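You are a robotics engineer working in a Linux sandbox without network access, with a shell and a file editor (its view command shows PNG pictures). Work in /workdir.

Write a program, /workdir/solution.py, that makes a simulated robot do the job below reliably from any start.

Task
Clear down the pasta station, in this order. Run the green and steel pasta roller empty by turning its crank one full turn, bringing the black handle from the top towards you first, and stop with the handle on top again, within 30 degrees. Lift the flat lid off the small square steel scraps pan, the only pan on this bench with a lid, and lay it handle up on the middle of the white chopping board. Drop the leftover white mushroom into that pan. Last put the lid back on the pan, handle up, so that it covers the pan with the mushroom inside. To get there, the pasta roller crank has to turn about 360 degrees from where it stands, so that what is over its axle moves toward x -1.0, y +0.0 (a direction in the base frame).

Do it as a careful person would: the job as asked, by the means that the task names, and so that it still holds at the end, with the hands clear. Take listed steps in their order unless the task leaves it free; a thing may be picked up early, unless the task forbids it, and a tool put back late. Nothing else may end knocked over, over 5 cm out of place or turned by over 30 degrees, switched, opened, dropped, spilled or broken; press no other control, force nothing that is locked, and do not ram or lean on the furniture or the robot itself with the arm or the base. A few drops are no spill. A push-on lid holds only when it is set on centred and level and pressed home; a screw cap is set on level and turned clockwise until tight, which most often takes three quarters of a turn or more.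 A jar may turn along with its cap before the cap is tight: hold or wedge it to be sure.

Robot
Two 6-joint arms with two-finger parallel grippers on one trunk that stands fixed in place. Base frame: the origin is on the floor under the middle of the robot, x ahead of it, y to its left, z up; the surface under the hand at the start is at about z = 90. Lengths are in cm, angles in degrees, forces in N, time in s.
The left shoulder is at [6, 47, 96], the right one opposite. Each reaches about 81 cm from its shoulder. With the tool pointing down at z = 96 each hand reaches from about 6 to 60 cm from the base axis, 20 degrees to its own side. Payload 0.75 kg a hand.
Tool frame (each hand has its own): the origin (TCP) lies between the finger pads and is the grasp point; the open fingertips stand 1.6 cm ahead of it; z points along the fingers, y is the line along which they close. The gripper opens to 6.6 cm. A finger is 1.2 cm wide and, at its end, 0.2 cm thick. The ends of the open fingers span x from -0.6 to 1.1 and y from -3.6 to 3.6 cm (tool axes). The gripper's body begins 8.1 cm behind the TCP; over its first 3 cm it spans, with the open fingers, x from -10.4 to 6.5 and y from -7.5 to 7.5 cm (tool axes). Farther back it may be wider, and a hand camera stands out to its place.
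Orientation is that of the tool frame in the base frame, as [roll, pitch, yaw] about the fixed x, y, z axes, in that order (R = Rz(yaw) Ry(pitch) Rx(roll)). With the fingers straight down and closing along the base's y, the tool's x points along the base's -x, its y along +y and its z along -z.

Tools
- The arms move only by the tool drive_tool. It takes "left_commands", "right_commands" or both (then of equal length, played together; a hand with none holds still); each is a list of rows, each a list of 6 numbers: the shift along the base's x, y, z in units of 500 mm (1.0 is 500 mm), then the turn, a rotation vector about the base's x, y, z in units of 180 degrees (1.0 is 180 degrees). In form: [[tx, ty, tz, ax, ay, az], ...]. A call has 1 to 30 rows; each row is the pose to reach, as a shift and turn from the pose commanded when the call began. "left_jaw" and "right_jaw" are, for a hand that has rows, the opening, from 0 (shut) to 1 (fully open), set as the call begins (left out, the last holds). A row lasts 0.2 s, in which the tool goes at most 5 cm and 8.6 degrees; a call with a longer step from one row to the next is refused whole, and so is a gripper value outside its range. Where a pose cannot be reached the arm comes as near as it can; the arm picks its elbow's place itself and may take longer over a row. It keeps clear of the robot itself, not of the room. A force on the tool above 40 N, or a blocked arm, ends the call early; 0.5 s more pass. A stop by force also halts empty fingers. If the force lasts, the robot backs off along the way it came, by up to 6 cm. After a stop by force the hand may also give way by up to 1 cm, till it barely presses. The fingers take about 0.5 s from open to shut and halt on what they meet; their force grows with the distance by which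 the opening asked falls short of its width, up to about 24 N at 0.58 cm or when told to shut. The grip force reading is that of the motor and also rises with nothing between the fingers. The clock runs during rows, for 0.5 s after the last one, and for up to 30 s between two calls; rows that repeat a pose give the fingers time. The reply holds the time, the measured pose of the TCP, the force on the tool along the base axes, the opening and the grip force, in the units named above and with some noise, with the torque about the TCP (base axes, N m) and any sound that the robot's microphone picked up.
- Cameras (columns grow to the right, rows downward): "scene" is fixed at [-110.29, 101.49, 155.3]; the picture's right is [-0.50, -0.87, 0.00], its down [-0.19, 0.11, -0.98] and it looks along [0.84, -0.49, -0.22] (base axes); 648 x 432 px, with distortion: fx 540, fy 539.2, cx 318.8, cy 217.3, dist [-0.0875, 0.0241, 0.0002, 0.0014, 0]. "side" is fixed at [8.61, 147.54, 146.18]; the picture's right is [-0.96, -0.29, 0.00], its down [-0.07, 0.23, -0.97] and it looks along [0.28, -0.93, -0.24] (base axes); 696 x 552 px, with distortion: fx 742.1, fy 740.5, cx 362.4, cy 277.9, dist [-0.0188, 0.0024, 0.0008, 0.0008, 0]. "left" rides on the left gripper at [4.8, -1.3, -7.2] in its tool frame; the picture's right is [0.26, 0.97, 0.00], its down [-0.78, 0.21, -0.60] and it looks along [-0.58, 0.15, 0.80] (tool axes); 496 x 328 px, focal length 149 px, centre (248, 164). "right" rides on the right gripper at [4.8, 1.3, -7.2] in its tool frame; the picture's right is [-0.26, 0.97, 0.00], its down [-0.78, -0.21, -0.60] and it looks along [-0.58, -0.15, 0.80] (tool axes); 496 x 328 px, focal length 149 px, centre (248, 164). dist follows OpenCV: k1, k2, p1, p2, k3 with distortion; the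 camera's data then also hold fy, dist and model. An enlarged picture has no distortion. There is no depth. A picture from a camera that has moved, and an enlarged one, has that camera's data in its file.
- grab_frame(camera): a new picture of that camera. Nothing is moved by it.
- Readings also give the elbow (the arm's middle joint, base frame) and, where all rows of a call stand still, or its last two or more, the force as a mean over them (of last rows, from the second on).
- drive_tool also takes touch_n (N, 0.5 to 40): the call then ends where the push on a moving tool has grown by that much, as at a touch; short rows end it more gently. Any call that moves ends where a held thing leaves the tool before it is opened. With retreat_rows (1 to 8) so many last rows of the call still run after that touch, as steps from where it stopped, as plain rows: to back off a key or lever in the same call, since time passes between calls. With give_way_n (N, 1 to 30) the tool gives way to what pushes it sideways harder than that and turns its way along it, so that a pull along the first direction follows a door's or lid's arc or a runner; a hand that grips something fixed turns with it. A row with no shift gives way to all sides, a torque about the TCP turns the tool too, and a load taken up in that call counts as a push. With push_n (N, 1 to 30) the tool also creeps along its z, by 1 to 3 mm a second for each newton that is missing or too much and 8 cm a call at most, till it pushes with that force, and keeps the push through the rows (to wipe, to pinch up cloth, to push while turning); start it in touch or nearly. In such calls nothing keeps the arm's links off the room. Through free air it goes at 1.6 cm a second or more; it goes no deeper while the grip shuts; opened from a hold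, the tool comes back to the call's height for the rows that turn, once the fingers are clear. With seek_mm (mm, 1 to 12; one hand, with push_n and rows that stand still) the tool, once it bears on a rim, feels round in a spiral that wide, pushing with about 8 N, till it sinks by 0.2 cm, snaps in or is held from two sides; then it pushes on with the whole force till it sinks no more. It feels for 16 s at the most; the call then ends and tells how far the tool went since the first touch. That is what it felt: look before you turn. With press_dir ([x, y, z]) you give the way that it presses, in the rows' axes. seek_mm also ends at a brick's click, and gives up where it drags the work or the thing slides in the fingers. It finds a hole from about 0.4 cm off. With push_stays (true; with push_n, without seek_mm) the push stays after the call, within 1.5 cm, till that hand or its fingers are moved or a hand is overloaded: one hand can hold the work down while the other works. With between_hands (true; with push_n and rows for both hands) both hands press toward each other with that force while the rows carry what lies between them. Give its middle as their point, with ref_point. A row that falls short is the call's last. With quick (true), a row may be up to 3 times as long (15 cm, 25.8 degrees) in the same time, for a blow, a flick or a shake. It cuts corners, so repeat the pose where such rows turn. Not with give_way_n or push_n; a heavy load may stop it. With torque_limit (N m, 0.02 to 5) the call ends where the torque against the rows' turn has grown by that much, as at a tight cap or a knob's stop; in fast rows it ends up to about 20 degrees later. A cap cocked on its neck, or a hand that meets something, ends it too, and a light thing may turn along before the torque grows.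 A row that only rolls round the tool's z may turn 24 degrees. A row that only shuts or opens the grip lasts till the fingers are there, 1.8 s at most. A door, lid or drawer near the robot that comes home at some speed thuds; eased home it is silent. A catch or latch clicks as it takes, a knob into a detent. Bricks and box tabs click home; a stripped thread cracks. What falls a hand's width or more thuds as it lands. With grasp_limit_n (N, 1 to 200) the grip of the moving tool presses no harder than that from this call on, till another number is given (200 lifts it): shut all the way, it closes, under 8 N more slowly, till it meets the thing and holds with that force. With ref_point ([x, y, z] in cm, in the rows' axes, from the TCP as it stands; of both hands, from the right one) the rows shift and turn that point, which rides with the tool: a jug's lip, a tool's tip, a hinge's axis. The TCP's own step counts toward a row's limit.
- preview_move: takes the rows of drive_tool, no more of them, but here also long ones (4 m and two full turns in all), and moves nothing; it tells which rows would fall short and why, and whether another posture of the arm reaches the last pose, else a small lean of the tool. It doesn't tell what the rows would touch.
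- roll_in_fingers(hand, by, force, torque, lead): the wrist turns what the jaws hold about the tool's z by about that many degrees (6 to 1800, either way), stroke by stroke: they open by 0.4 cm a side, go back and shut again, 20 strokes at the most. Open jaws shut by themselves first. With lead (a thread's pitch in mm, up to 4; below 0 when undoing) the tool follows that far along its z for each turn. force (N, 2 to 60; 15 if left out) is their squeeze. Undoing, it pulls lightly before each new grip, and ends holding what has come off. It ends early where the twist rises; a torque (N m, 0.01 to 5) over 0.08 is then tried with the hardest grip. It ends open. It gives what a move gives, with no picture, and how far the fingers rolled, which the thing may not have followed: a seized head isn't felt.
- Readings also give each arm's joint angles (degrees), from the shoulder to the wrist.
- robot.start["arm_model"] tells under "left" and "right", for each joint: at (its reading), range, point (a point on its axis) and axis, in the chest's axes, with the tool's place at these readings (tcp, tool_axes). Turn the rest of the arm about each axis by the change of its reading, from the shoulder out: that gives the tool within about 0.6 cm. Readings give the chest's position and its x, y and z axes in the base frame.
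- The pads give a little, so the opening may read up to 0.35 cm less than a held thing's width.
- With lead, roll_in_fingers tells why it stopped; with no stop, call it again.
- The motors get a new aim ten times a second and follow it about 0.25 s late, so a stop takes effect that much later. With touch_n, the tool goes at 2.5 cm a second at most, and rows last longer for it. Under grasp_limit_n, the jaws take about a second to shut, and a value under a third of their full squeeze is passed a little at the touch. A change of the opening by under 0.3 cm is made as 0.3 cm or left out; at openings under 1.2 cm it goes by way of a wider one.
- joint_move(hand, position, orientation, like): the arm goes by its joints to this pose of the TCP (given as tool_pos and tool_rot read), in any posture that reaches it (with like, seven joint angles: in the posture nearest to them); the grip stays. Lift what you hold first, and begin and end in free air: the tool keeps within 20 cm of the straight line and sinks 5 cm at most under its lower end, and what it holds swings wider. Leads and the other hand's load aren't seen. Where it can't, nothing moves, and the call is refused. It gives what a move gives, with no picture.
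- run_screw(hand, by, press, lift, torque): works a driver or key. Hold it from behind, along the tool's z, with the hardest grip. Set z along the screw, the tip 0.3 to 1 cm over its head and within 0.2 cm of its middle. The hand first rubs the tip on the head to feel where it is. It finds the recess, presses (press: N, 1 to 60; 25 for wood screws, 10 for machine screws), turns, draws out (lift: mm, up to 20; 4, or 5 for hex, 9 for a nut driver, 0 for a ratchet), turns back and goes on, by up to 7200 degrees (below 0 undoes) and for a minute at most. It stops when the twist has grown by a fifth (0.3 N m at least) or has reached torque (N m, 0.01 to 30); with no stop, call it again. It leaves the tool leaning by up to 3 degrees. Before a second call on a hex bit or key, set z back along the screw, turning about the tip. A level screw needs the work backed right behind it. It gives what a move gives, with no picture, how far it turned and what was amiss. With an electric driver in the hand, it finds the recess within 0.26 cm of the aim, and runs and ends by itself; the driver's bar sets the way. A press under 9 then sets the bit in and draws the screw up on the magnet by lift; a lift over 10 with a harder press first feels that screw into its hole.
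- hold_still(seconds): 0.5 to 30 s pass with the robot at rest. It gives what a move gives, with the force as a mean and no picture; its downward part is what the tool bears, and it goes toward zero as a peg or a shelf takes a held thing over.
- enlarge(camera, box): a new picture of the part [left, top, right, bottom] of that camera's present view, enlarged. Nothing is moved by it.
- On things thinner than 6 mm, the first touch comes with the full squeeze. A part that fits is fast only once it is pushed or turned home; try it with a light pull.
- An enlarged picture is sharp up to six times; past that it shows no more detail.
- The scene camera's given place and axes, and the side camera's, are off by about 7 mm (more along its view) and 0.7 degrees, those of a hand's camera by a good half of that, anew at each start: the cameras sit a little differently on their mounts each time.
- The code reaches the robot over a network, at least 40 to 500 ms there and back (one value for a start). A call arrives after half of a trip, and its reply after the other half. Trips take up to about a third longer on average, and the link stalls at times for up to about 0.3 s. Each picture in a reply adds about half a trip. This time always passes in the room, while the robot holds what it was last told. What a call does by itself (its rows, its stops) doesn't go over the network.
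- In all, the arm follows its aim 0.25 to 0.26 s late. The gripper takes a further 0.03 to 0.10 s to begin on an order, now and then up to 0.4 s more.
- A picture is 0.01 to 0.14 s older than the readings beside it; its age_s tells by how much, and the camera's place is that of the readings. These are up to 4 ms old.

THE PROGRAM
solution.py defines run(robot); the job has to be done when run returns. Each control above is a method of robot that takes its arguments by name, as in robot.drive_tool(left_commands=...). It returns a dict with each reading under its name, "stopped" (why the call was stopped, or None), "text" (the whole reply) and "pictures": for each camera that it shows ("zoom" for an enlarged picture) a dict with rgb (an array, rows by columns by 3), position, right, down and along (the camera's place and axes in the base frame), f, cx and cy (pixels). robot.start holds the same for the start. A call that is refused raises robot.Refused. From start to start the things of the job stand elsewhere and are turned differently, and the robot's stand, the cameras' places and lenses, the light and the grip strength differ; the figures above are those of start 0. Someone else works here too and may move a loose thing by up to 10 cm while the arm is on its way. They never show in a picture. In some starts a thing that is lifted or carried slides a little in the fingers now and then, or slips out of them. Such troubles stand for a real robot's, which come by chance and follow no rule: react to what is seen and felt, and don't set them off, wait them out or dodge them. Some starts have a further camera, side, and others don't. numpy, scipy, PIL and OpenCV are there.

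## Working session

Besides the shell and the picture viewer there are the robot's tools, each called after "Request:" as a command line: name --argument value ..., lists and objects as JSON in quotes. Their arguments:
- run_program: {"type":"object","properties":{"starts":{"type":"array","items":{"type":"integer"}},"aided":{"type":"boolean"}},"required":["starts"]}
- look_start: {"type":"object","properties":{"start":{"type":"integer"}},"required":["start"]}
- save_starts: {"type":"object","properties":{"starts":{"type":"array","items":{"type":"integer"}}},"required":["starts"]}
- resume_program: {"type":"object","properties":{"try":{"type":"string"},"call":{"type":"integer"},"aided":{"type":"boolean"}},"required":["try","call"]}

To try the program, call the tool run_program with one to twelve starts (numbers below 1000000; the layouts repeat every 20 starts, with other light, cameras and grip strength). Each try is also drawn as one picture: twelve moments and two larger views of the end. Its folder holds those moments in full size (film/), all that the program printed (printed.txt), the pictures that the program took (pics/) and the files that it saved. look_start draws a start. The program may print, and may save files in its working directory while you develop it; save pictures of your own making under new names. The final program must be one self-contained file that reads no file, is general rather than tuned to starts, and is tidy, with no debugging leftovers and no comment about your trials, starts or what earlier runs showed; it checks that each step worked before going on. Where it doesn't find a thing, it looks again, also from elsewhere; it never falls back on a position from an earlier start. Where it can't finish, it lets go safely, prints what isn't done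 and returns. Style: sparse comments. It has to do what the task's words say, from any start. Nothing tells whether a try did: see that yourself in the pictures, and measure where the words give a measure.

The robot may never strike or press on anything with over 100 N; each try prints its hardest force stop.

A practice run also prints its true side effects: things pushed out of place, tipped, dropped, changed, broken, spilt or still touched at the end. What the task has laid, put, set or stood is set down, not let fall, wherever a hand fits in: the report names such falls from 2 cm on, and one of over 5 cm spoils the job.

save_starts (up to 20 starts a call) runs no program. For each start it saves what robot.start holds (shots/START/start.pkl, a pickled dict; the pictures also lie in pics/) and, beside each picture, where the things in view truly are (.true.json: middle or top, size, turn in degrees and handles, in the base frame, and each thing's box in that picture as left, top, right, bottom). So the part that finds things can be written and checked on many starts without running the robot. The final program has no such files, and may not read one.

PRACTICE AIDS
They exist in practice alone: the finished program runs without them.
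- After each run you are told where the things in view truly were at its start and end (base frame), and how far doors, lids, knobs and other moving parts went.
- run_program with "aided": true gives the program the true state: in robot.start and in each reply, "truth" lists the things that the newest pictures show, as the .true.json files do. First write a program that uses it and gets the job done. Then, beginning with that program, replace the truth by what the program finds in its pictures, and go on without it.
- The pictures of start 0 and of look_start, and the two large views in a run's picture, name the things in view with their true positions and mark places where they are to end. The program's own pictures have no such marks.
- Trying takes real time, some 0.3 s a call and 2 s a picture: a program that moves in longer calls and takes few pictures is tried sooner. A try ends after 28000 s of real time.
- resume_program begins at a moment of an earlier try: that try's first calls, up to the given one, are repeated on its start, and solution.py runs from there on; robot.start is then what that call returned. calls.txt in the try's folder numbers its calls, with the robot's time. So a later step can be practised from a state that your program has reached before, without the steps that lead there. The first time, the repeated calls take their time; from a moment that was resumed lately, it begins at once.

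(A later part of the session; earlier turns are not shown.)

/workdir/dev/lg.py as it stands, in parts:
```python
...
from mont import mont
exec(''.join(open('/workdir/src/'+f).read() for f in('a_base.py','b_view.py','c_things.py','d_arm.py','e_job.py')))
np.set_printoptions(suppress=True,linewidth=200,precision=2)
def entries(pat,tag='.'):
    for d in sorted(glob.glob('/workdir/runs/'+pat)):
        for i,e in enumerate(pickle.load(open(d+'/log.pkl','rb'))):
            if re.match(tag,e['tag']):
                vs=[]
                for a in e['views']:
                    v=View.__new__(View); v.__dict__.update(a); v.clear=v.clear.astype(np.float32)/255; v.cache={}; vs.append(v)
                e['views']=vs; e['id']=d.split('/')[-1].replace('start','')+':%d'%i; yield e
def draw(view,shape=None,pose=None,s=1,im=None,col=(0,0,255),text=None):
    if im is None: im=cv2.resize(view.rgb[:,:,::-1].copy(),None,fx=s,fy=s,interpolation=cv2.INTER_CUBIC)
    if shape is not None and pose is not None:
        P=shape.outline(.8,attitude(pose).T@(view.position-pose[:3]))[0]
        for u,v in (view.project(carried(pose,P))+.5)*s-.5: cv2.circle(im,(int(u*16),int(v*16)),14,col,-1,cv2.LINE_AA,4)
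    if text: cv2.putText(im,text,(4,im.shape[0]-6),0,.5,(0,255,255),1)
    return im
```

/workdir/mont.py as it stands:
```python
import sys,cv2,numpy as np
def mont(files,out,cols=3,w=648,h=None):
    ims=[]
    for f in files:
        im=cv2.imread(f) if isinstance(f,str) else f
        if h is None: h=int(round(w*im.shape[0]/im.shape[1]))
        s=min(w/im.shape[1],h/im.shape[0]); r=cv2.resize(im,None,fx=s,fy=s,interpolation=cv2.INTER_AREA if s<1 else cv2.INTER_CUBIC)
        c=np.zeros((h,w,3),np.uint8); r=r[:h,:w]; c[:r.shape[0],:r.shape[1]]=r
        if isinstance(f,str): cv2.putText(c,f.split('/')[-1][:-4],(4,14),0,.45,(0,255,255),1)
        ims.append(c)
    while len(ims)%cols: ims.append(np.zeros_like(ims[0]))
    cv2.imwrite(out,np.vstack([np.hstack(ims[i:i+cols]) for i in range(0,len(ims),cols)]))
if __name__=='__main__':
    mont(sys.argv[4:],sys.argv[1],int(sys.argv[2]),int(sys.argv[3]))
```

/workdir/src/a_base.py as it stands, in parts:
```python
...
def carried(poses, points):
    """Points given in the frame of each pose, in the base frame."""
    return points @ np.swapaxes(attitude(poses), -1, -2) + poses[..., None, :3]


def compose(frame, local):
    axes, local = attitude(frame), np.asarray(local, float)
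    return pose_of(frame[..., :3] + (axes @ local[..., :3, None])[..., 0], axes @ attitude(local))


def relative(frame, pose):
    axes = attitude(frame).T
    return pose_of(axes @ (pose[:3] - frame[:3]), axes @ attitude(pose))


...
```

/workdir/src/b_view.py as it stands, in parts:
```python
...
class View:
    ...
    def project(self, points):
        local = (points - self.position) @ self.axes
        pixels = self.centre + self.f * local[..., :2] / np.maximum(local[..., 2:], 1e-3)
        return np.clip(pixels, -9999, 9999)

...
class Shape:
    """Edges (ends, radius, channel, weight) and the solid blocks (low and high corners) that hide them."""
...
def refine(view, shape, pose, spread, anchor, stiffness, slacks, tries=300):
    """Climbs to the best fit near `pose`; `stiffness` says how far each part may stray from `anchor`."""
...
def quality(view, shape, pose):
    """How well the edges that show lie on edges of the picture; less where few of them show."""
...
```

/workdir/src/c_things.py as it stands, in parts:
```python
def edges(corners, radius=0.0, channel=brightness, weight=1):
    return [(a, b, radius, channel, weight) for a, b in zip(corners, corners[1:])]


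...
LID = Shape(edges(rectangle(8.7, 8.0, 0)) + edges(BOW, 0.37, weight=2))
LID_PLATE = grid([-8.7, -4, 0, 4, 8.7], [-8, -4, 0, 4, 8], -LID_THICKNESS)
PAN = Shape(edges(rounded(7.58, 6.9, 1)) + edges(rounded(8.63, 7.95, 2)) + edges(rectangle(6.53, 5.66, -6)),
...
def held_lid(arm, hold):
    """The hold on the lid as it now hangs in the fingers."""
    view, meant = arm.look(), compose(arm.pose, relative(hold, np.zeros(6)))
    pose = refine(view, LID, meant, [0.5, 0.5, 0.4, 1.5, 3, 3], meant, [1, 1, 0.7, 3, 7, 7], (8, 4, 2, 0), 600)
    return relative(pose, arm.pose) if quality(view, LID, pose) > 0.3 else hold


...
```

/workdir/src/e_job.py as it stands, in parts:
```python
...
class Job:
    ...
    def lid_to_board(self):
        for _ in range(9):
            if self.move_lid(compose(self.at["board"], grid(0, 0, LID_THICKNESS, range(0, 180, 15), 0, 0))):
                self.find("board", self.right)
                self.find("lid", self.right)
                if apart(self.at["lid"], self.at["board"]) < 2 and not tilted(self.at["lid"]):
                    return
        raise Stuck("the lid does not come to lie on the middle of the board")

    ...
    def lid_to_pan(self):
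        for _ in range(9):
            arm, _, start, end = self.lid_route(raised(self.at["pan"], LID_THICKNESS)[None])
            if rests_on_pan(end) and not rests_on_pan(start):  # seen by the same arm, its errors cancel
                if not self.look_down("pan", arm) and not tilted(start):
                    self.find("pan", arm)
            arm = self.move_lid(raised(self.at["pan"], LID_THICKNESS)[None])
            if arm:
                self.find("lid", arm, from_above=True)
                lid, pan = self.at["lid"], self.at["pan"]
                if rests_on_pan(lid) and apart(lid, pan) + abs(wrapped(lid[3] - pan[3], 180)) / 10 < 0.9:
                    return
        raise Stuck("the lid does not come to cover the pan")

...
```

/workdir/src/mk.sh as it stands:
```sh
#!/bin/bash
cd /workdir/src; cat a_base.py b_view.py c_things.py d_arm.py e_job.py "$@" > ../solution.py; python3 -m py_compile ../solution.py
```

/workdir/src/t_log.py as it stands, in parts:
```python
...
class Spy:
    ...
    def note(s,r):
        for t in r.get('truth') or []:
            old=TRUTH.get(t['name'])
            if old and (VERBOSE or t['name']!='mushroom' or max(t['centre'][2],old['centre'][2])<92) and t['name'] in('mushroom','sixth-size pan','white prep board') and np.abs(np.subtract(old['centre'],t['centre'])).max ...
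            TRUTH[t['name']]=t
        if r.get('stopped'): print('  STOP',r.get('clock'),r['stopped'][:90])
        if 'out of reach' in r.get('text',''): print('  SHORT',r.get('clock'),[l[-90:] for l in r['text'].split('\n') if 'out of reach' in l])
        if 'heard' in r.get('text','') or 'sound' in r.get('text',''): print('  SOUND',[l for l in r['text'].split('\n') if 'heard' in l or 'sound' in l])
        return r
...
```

```bash
cd /workdir/dev && cat > t11.py <<'E'
from lg import *
ims=[]
for e in [x for x in entries('022_start2[68]','held')][-6:]:
    v=e['views'][0]
    pose=compose(e['tool'],relative(e['found'],np.zeros(6))); meant=compose(e['tool'],relative(e['hold'],np.zeros(6)))
    im=draw(v,LID,meant,s=2,col=(0,255,0)); draw(v,LID,pose,s=2,im=im,text='%s q %.2f meant %.2f '%(e['id'],quality(v,LID,pose),quality(v,LID,meant))+str((e['found']-e['hold']).round(1)))
    ims.append(im)
mont(ims[-4:],'/workdir/my/a.png',2,980)
E
python t11.py
```

```text
(no output)
```

View /workdir/my/a.png

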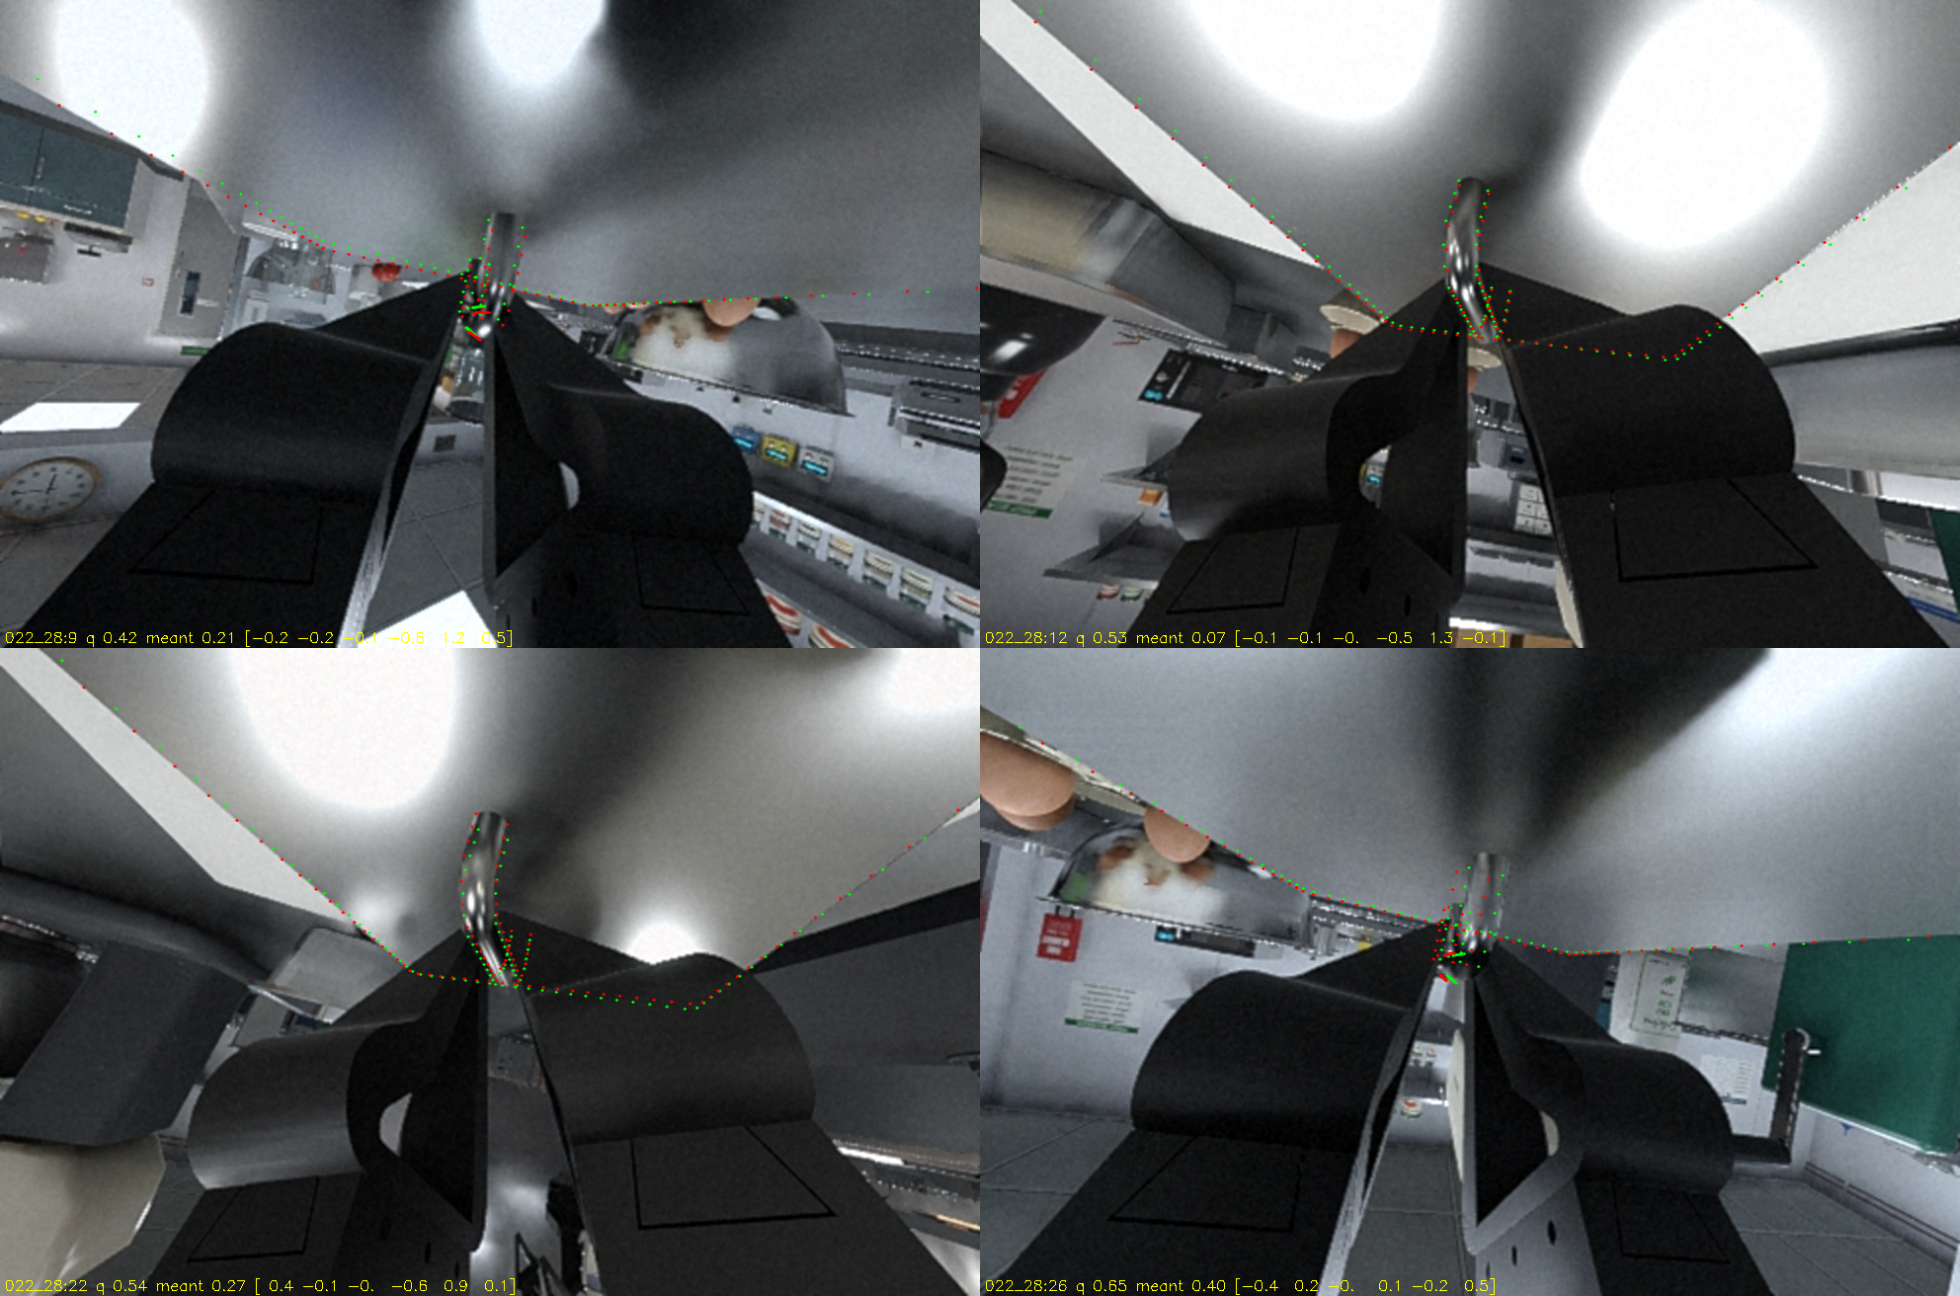

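```bash
cd /workdir/dev && cat > t12.py <<'E'
from lg import *
FOOT=[(2.48+0.37*np.cos(a),0.37*np.sin(a),0) for a in np.radians([-75,-25,25,75])]
HELD=Shape(LID.edges+edges(FOOT,weight=7)+edges([(-x,y,z) for x,y,z in FOOT],weight=7))
ims=[]
for e in list(entries('01[6-9]*','held'))+list(entries('022*','held')):
    v=e['views'][0]; meant=compose(e['tool'],relative(e['hold'],np.zeros(6)))
    pose = refine(v, HELD, meant, [0.5, 0.5, 0.4, 1.5, 3, 3], meant, [1, 1, 0.7, 3, 7, 7], (8, 4, 2, 0), 600)
    new=relative(pose,e['tool']); old=compose(e['tool'],relative(e['found'],np.zeros(6)))
    print(e['id'],e['side'][0],int(e['hold'][5]),(e['found']-e['hold']).round(1),(new-e['hold']).round(1),'%.2f'%quality(v,HELD,pose))
    if abs(new[0]-e['found'][0])>.25:
        im=draw(v,HELD,old,s=4,col=(0,255,0)); draw(v,HELD,pose,s=4,im=im)
        u,w=(v.project(carried(meant,np.array([[-2.48,0,1]])))[0]*4).astype(int)
        im=im[max(w-170,0):w+170,u-200:u+200].copy(); cv2.putText(im,e['id'],(4,20),0,.6,(0,255,255),1); ims.append(im)
mont(ims[:15],'/workdir/my/a.png',5,390)
E
python t12.py
```

```text
Traceback (most recent call last):
  File "/workdir/dev/t12.py", line 8, in <module>
    new=relative(pose,e['tool']); old=compose(e['tool'],relative(e['found'],np.zeros(6)))
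                                                                 ~^^^^^^^^^
KeyError: 'found'
```

View /workdir/my/a.png

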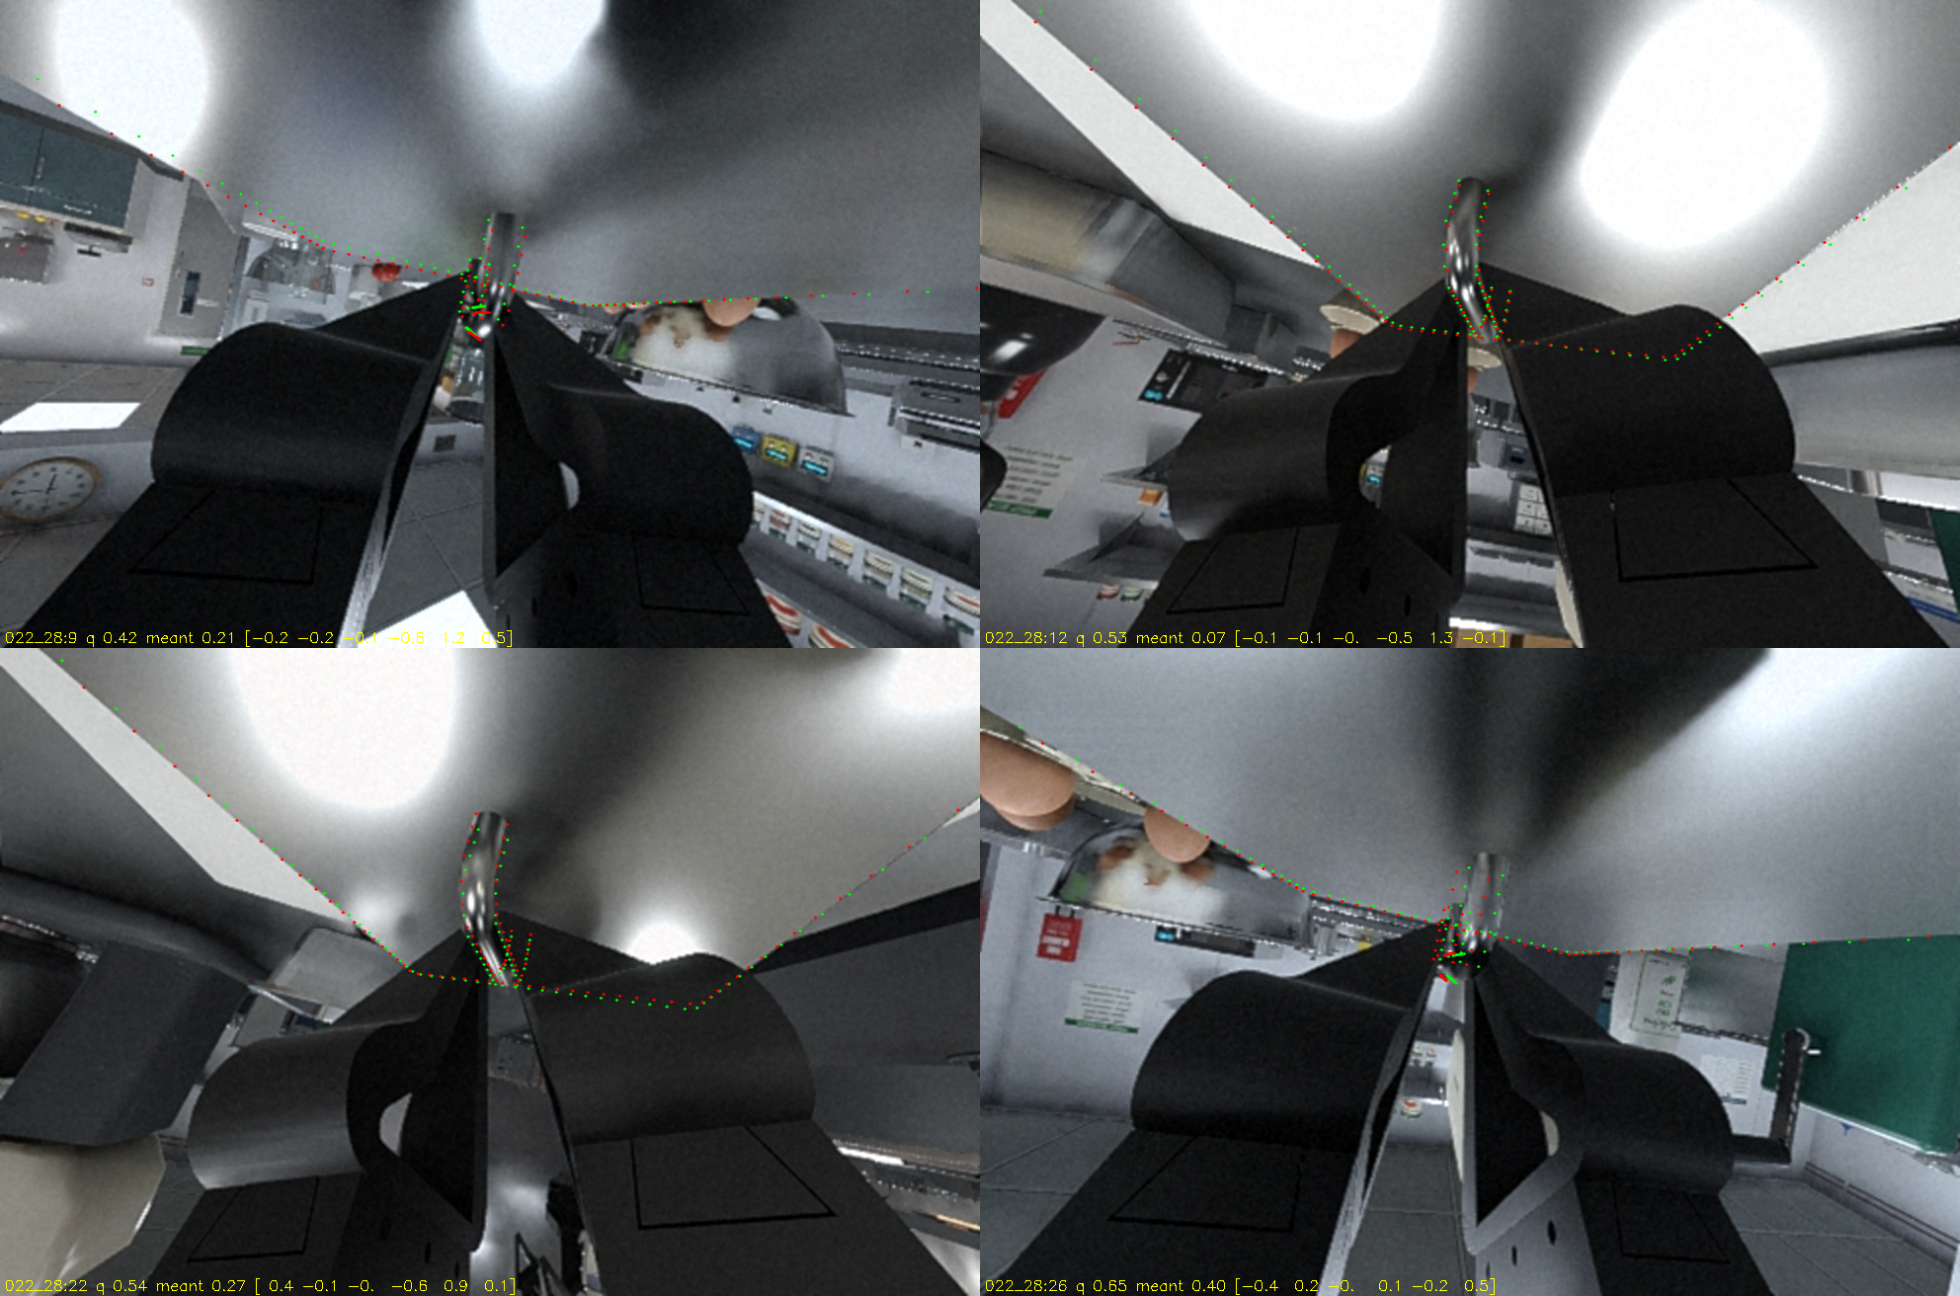

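```bash
cd /workdir/dev && sed -i "s/01\[6-9\]\*/01[7-9]*/; s/^    v=e\['views'\]\[0\]; meant/    if 'found' not in e: continue\n    v=e['views'][0]; meant/" t12.py && python t12.py
```

```text
017_0:9 l -55 [ 0.1 -0.1 -0.1 -0.6  1.4  0. ] [ 0.2 -0.1 -0.1 -0.8  1.  -0.1] 0.52
017_0:12 r -28 [ 0.4  0.1  0.1  0.2 -0.8 12.2] [ 0.3  0.1  0.1  0.5 -0.8 12. ] 0.50
017_0:22 r -27 [ 0.1 -0.1 -0.2 -0.2 -0.1  1.4] [ 0.  -0.  -0.2 -0.2 -0.2  1.4] 0.43
017_0:26 l -55 [ 0.3 -0.   0.1  0.3 -1.   1.3] [ 0.2 -0.1  0.1  0.3 -0.9  1.1] 0.55
018_20:9 l -55 [ 0.1  0.3 -0.4 -1.7  1.5  0.1] [-0.5  0.1 -0.4 -2.4  1.2 -0.1] 0.40
018_20:12 r -27 [ 0.3 -0.1 -0.  -0.4  1.5  0.1] [ 0.  -0.  -0.  -0.3  1.2 -0.1] 0.55
018_20:23 r -37 [ 0.4 -0.1 -0.1 -0.1  0.2  4.2] [ 0.2 -0.  -0.1 -0.   0.   4.2] 0.53
018_20:27 l -55 [ 0.2 -0.1 -0.2  0.1 -0.2  0.8] [ 0.2 -0.1 -0.2 -0.2 -0.6  0.7] 0.51
018_21:9 r -47 [0. 0. 0. 0. 0. 0.] [-0.1  0.  -0.1 -0.8 -0.7  0.2] 0.33
018_21:23 r -47 [-0.3  0.  -0.  -0.7 -0.6  0.3] [-0.5 -0.1 -0.1 -0.9 -0.   0.2] 0.42
018_22:9 l -55 [ 0.2 -0.1  0.1 -0.4  0.7  1.2] [ 0.2 -0.1  0.1 -0.3  0.9  1.1] 0.42
018_22:12 r -29 [ 0.  -0.1 -0.3 -1.9  4.3  0.5] [-0.  -0.1 -0.3 -1.9  4.3  0.5] 0.56
018_22:23 r -29 [ 0.4 -0.1 -0.  -0.6  0.1  1.1] [ 0.3 -0.  -0.1 -0.5 -0.2  1. ] 0.55
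018_22:27 l -55 [ 0.  -0.1 -0.5  0.4  0.3  1.4] [-0.1 -0.1 -0.5  0.5  0.5  1.3] 0.69
018_24:10 l -47 [0. 0. 0. 0. 0. 0.] [-0.3 -0.  -0.5  2.6  0.8  0.7] 0.37
018_24:13 r -47 [ 0.1 -0.  -0.1 -0.  -0.4  0.5] [-0.2  0.  -0.1 -0.1 -0.8  0.1] 0.39
018_24:24 r -47 [0. 0. 0. 0. 0. 0.] [ 0.1 -0.  -0.  -0.1 -0.9  0.5] 0.36
018_24:28 l -55 [-0.1 -0.1 -0.1  0.   1.   1.5] [-0.2 -0.1 -0.2 -0.8  0.8  0.9] 0.43
018_25:12 l -55 [ 0.2  0.  -0.   0.2 -0.7  0.1] [ 0.1 -0.  -0.  -0.2 -1.   0.1] 0.42
018_25:15 r -37 [ 0.4 -0.  -0.  -1.2  0.4  4.8] [ 0.3  0.  -0.  -0.8  0.4  5. ] 0.52
018_25:32 r -46 [-0.1  0.2  0.  -0.1 -0.3  0.2] [-0.   0.   0.1 -0.1  0.4  0.4] 0.53
018_25:36 l -55 [ 0.2 -0.1 -0.1 -0.1 -0.5  0.1] [ 0.3 -0.1 -0.1 -0.4 -0.9  0.1] 0.60
018_27:9 l -55 [ 0.1 -0.1 -0.1 -0.8  0.6  0.4] [ 0.2 -0.1 -0.  -0.7  0.6  0.4] 0.50
018_27:12 r -37 [ 0.3 -0.  -0.1 -0.6  0.3  4.1] [ 0.1  0.  -0.1 -0.6  0.1  3.9] 0.48
018_27:23 r -28 [ 0.3 -0.1 -0.  -1.1  0.5  0.1] [ 0.2 -0.1 -0.  -0.9  0.5  0.3] 0.40
018_27:27 l -55 [-0.2 -0.1 -0.2  0.1  0.6  0.6] [ 0.2 -0.  -0.2  0.2  0.5  0.7] 0.57
019_33:9 l -55 [-0.1 -0.2  0.4 -0.9  0.6  3. ] [-0.2 -0.2  0.4 -0.7  0.9  2.8] 0.55
019_33:12 r -37 [ 0.3 -0.  -0.1 -0.7  0.5 -1.2] [ 0.2  0.  -0.1 -0.5  0.6 -1.2] 0.47
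019_33:22 r -55 [-0.1  0.  -0.   0.4  0.1 -0.1] [ 0.  -0.  -0.   0.3  0.1 -0.1] 0.50
022_26:9 r -47 [-0.   0.  -0.1  0.6 -0.5 -0.1] [-0.2  0.  -0.1  0.4 -0.8 -0.3] 0.40
022_26:22 r -47 [-0.1 -0.  -0.  -0.1 -1.   0.6] [ 0.2 -0.  -0.  -0.2 -1.   0.8] 0.44
022_28:9 l -55 [-0.2 -0.2 -0.1 -0.6  1.2  0.5] [ 0.  -0.1 -0.1 -0.7  0.9  0.6] 0.37
022_28:12 r -29 [-0.1 -0.1 -0.  -0.5  1.3 -0.1] [-0.2 -0.  -0.  -1.8  0.6  0.6] 0.52
022_28:22 r -29 [ 0.4 -0.1 -0.  -0.6  0.9  0.1] [ 0.2  0.  -0.  -0.3  0.3 -0.2] 0.52
022_28:26 l -55 [-0.4  0.2 -0.   0.1 -0.2  0.5] [ 0.2 -0.1 -0.   0.5  1.1  0.7] 0.51
022_33:10 l -47 [  0.9   0.1  -0.    6.5 -11.9   7. ] [  0.9   0.1  -0.    6.6 -11.8   6.9] 0.55
022_33:13 r -37 [ 0.2  0.   0.1 -0.6  0.2 -0.8] [-0.1  0.   0.1 -0.9 -0.2 -1. ] 0.50
022_33:26 r -46 [ 0.1  0.   0.1 -0.6  0.2 -0.3] [-0.1  0.1  0.1 -0.9 -0.2 -0.5] 0.54
022_33:34 l -46 [ 0.  -0.1 -0.2 -0.1  0.7 -0.2] [ 0.1 -0.1 -0.2 -0.1  0.6 -0.1] 0.50
```

```bash
cd /workdir && cat > dev/sub.py <<'E'
def sub(f,a,b):
    f='/workdir/src/'+f; s=open(f).read(); assert s.count(a)==1,(f,a,s.count(a)); open(f,'w').write(s.replace(a,b))
a,b,c,d,e,t='a_base.py','b_view.py','c_things.py','d_arm.py','e_job.py','t_log.py'
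E
cd dev && python - <<'E'
from sub import *
sub(c,'''LID_PLATE = ''','''BOW_FOOT = np.array([(2.58, -0.36, 0), (2.82, -0.16, 0), (2.82, 0.16, 0), (2.58, 0.36, 0)])
HELD_LID = Shape(LID.edges + edges(BOW_FOOT, weight=7) + edges(-BOW_FOOT, weight=7))
LID_PLATE = ''')
sub(c,'''    pose = refine(view, LID, meant, [0.5, 0.5, 0.4, 1.5, 3, 3], meant, [1, 1, 0.7, 3, 7, 7], (8, 4, 2, 0), 600)
    return relative(pose, arm.pose) if quality(view, LID, pose) > 0.3 else hold
''','''    spread, give = [0.5, 0.5, 0.4, 1.5, 3, 3], [0.7, 0.7, 0.7, 3, 7, 7]
    pose = refine(view, HELD_LID, meant, spread, meant, give, (8, 4, 2, 0), 600)
    return relative(pose, arm.pose) if quality(view, HELD_LID, pose) > 0.3 else hold
''')
sub(e,'''        for _ in range(9):
            arm, _, start, end''','''        for allowed in np.minimum(np.arange(0.6, 1.5, 0.1), 1):
            arm, _, start, end''')
sub(e,'''/ 10 < 0.9:''','''/ 10 < allowed:''')
sub(t,"r['stopped'][:90]","r['stopped'][:150]")
E
cd .. && bash src/mk.sh t_log.py && python -c "import solution"
```

```text
(no output)
```

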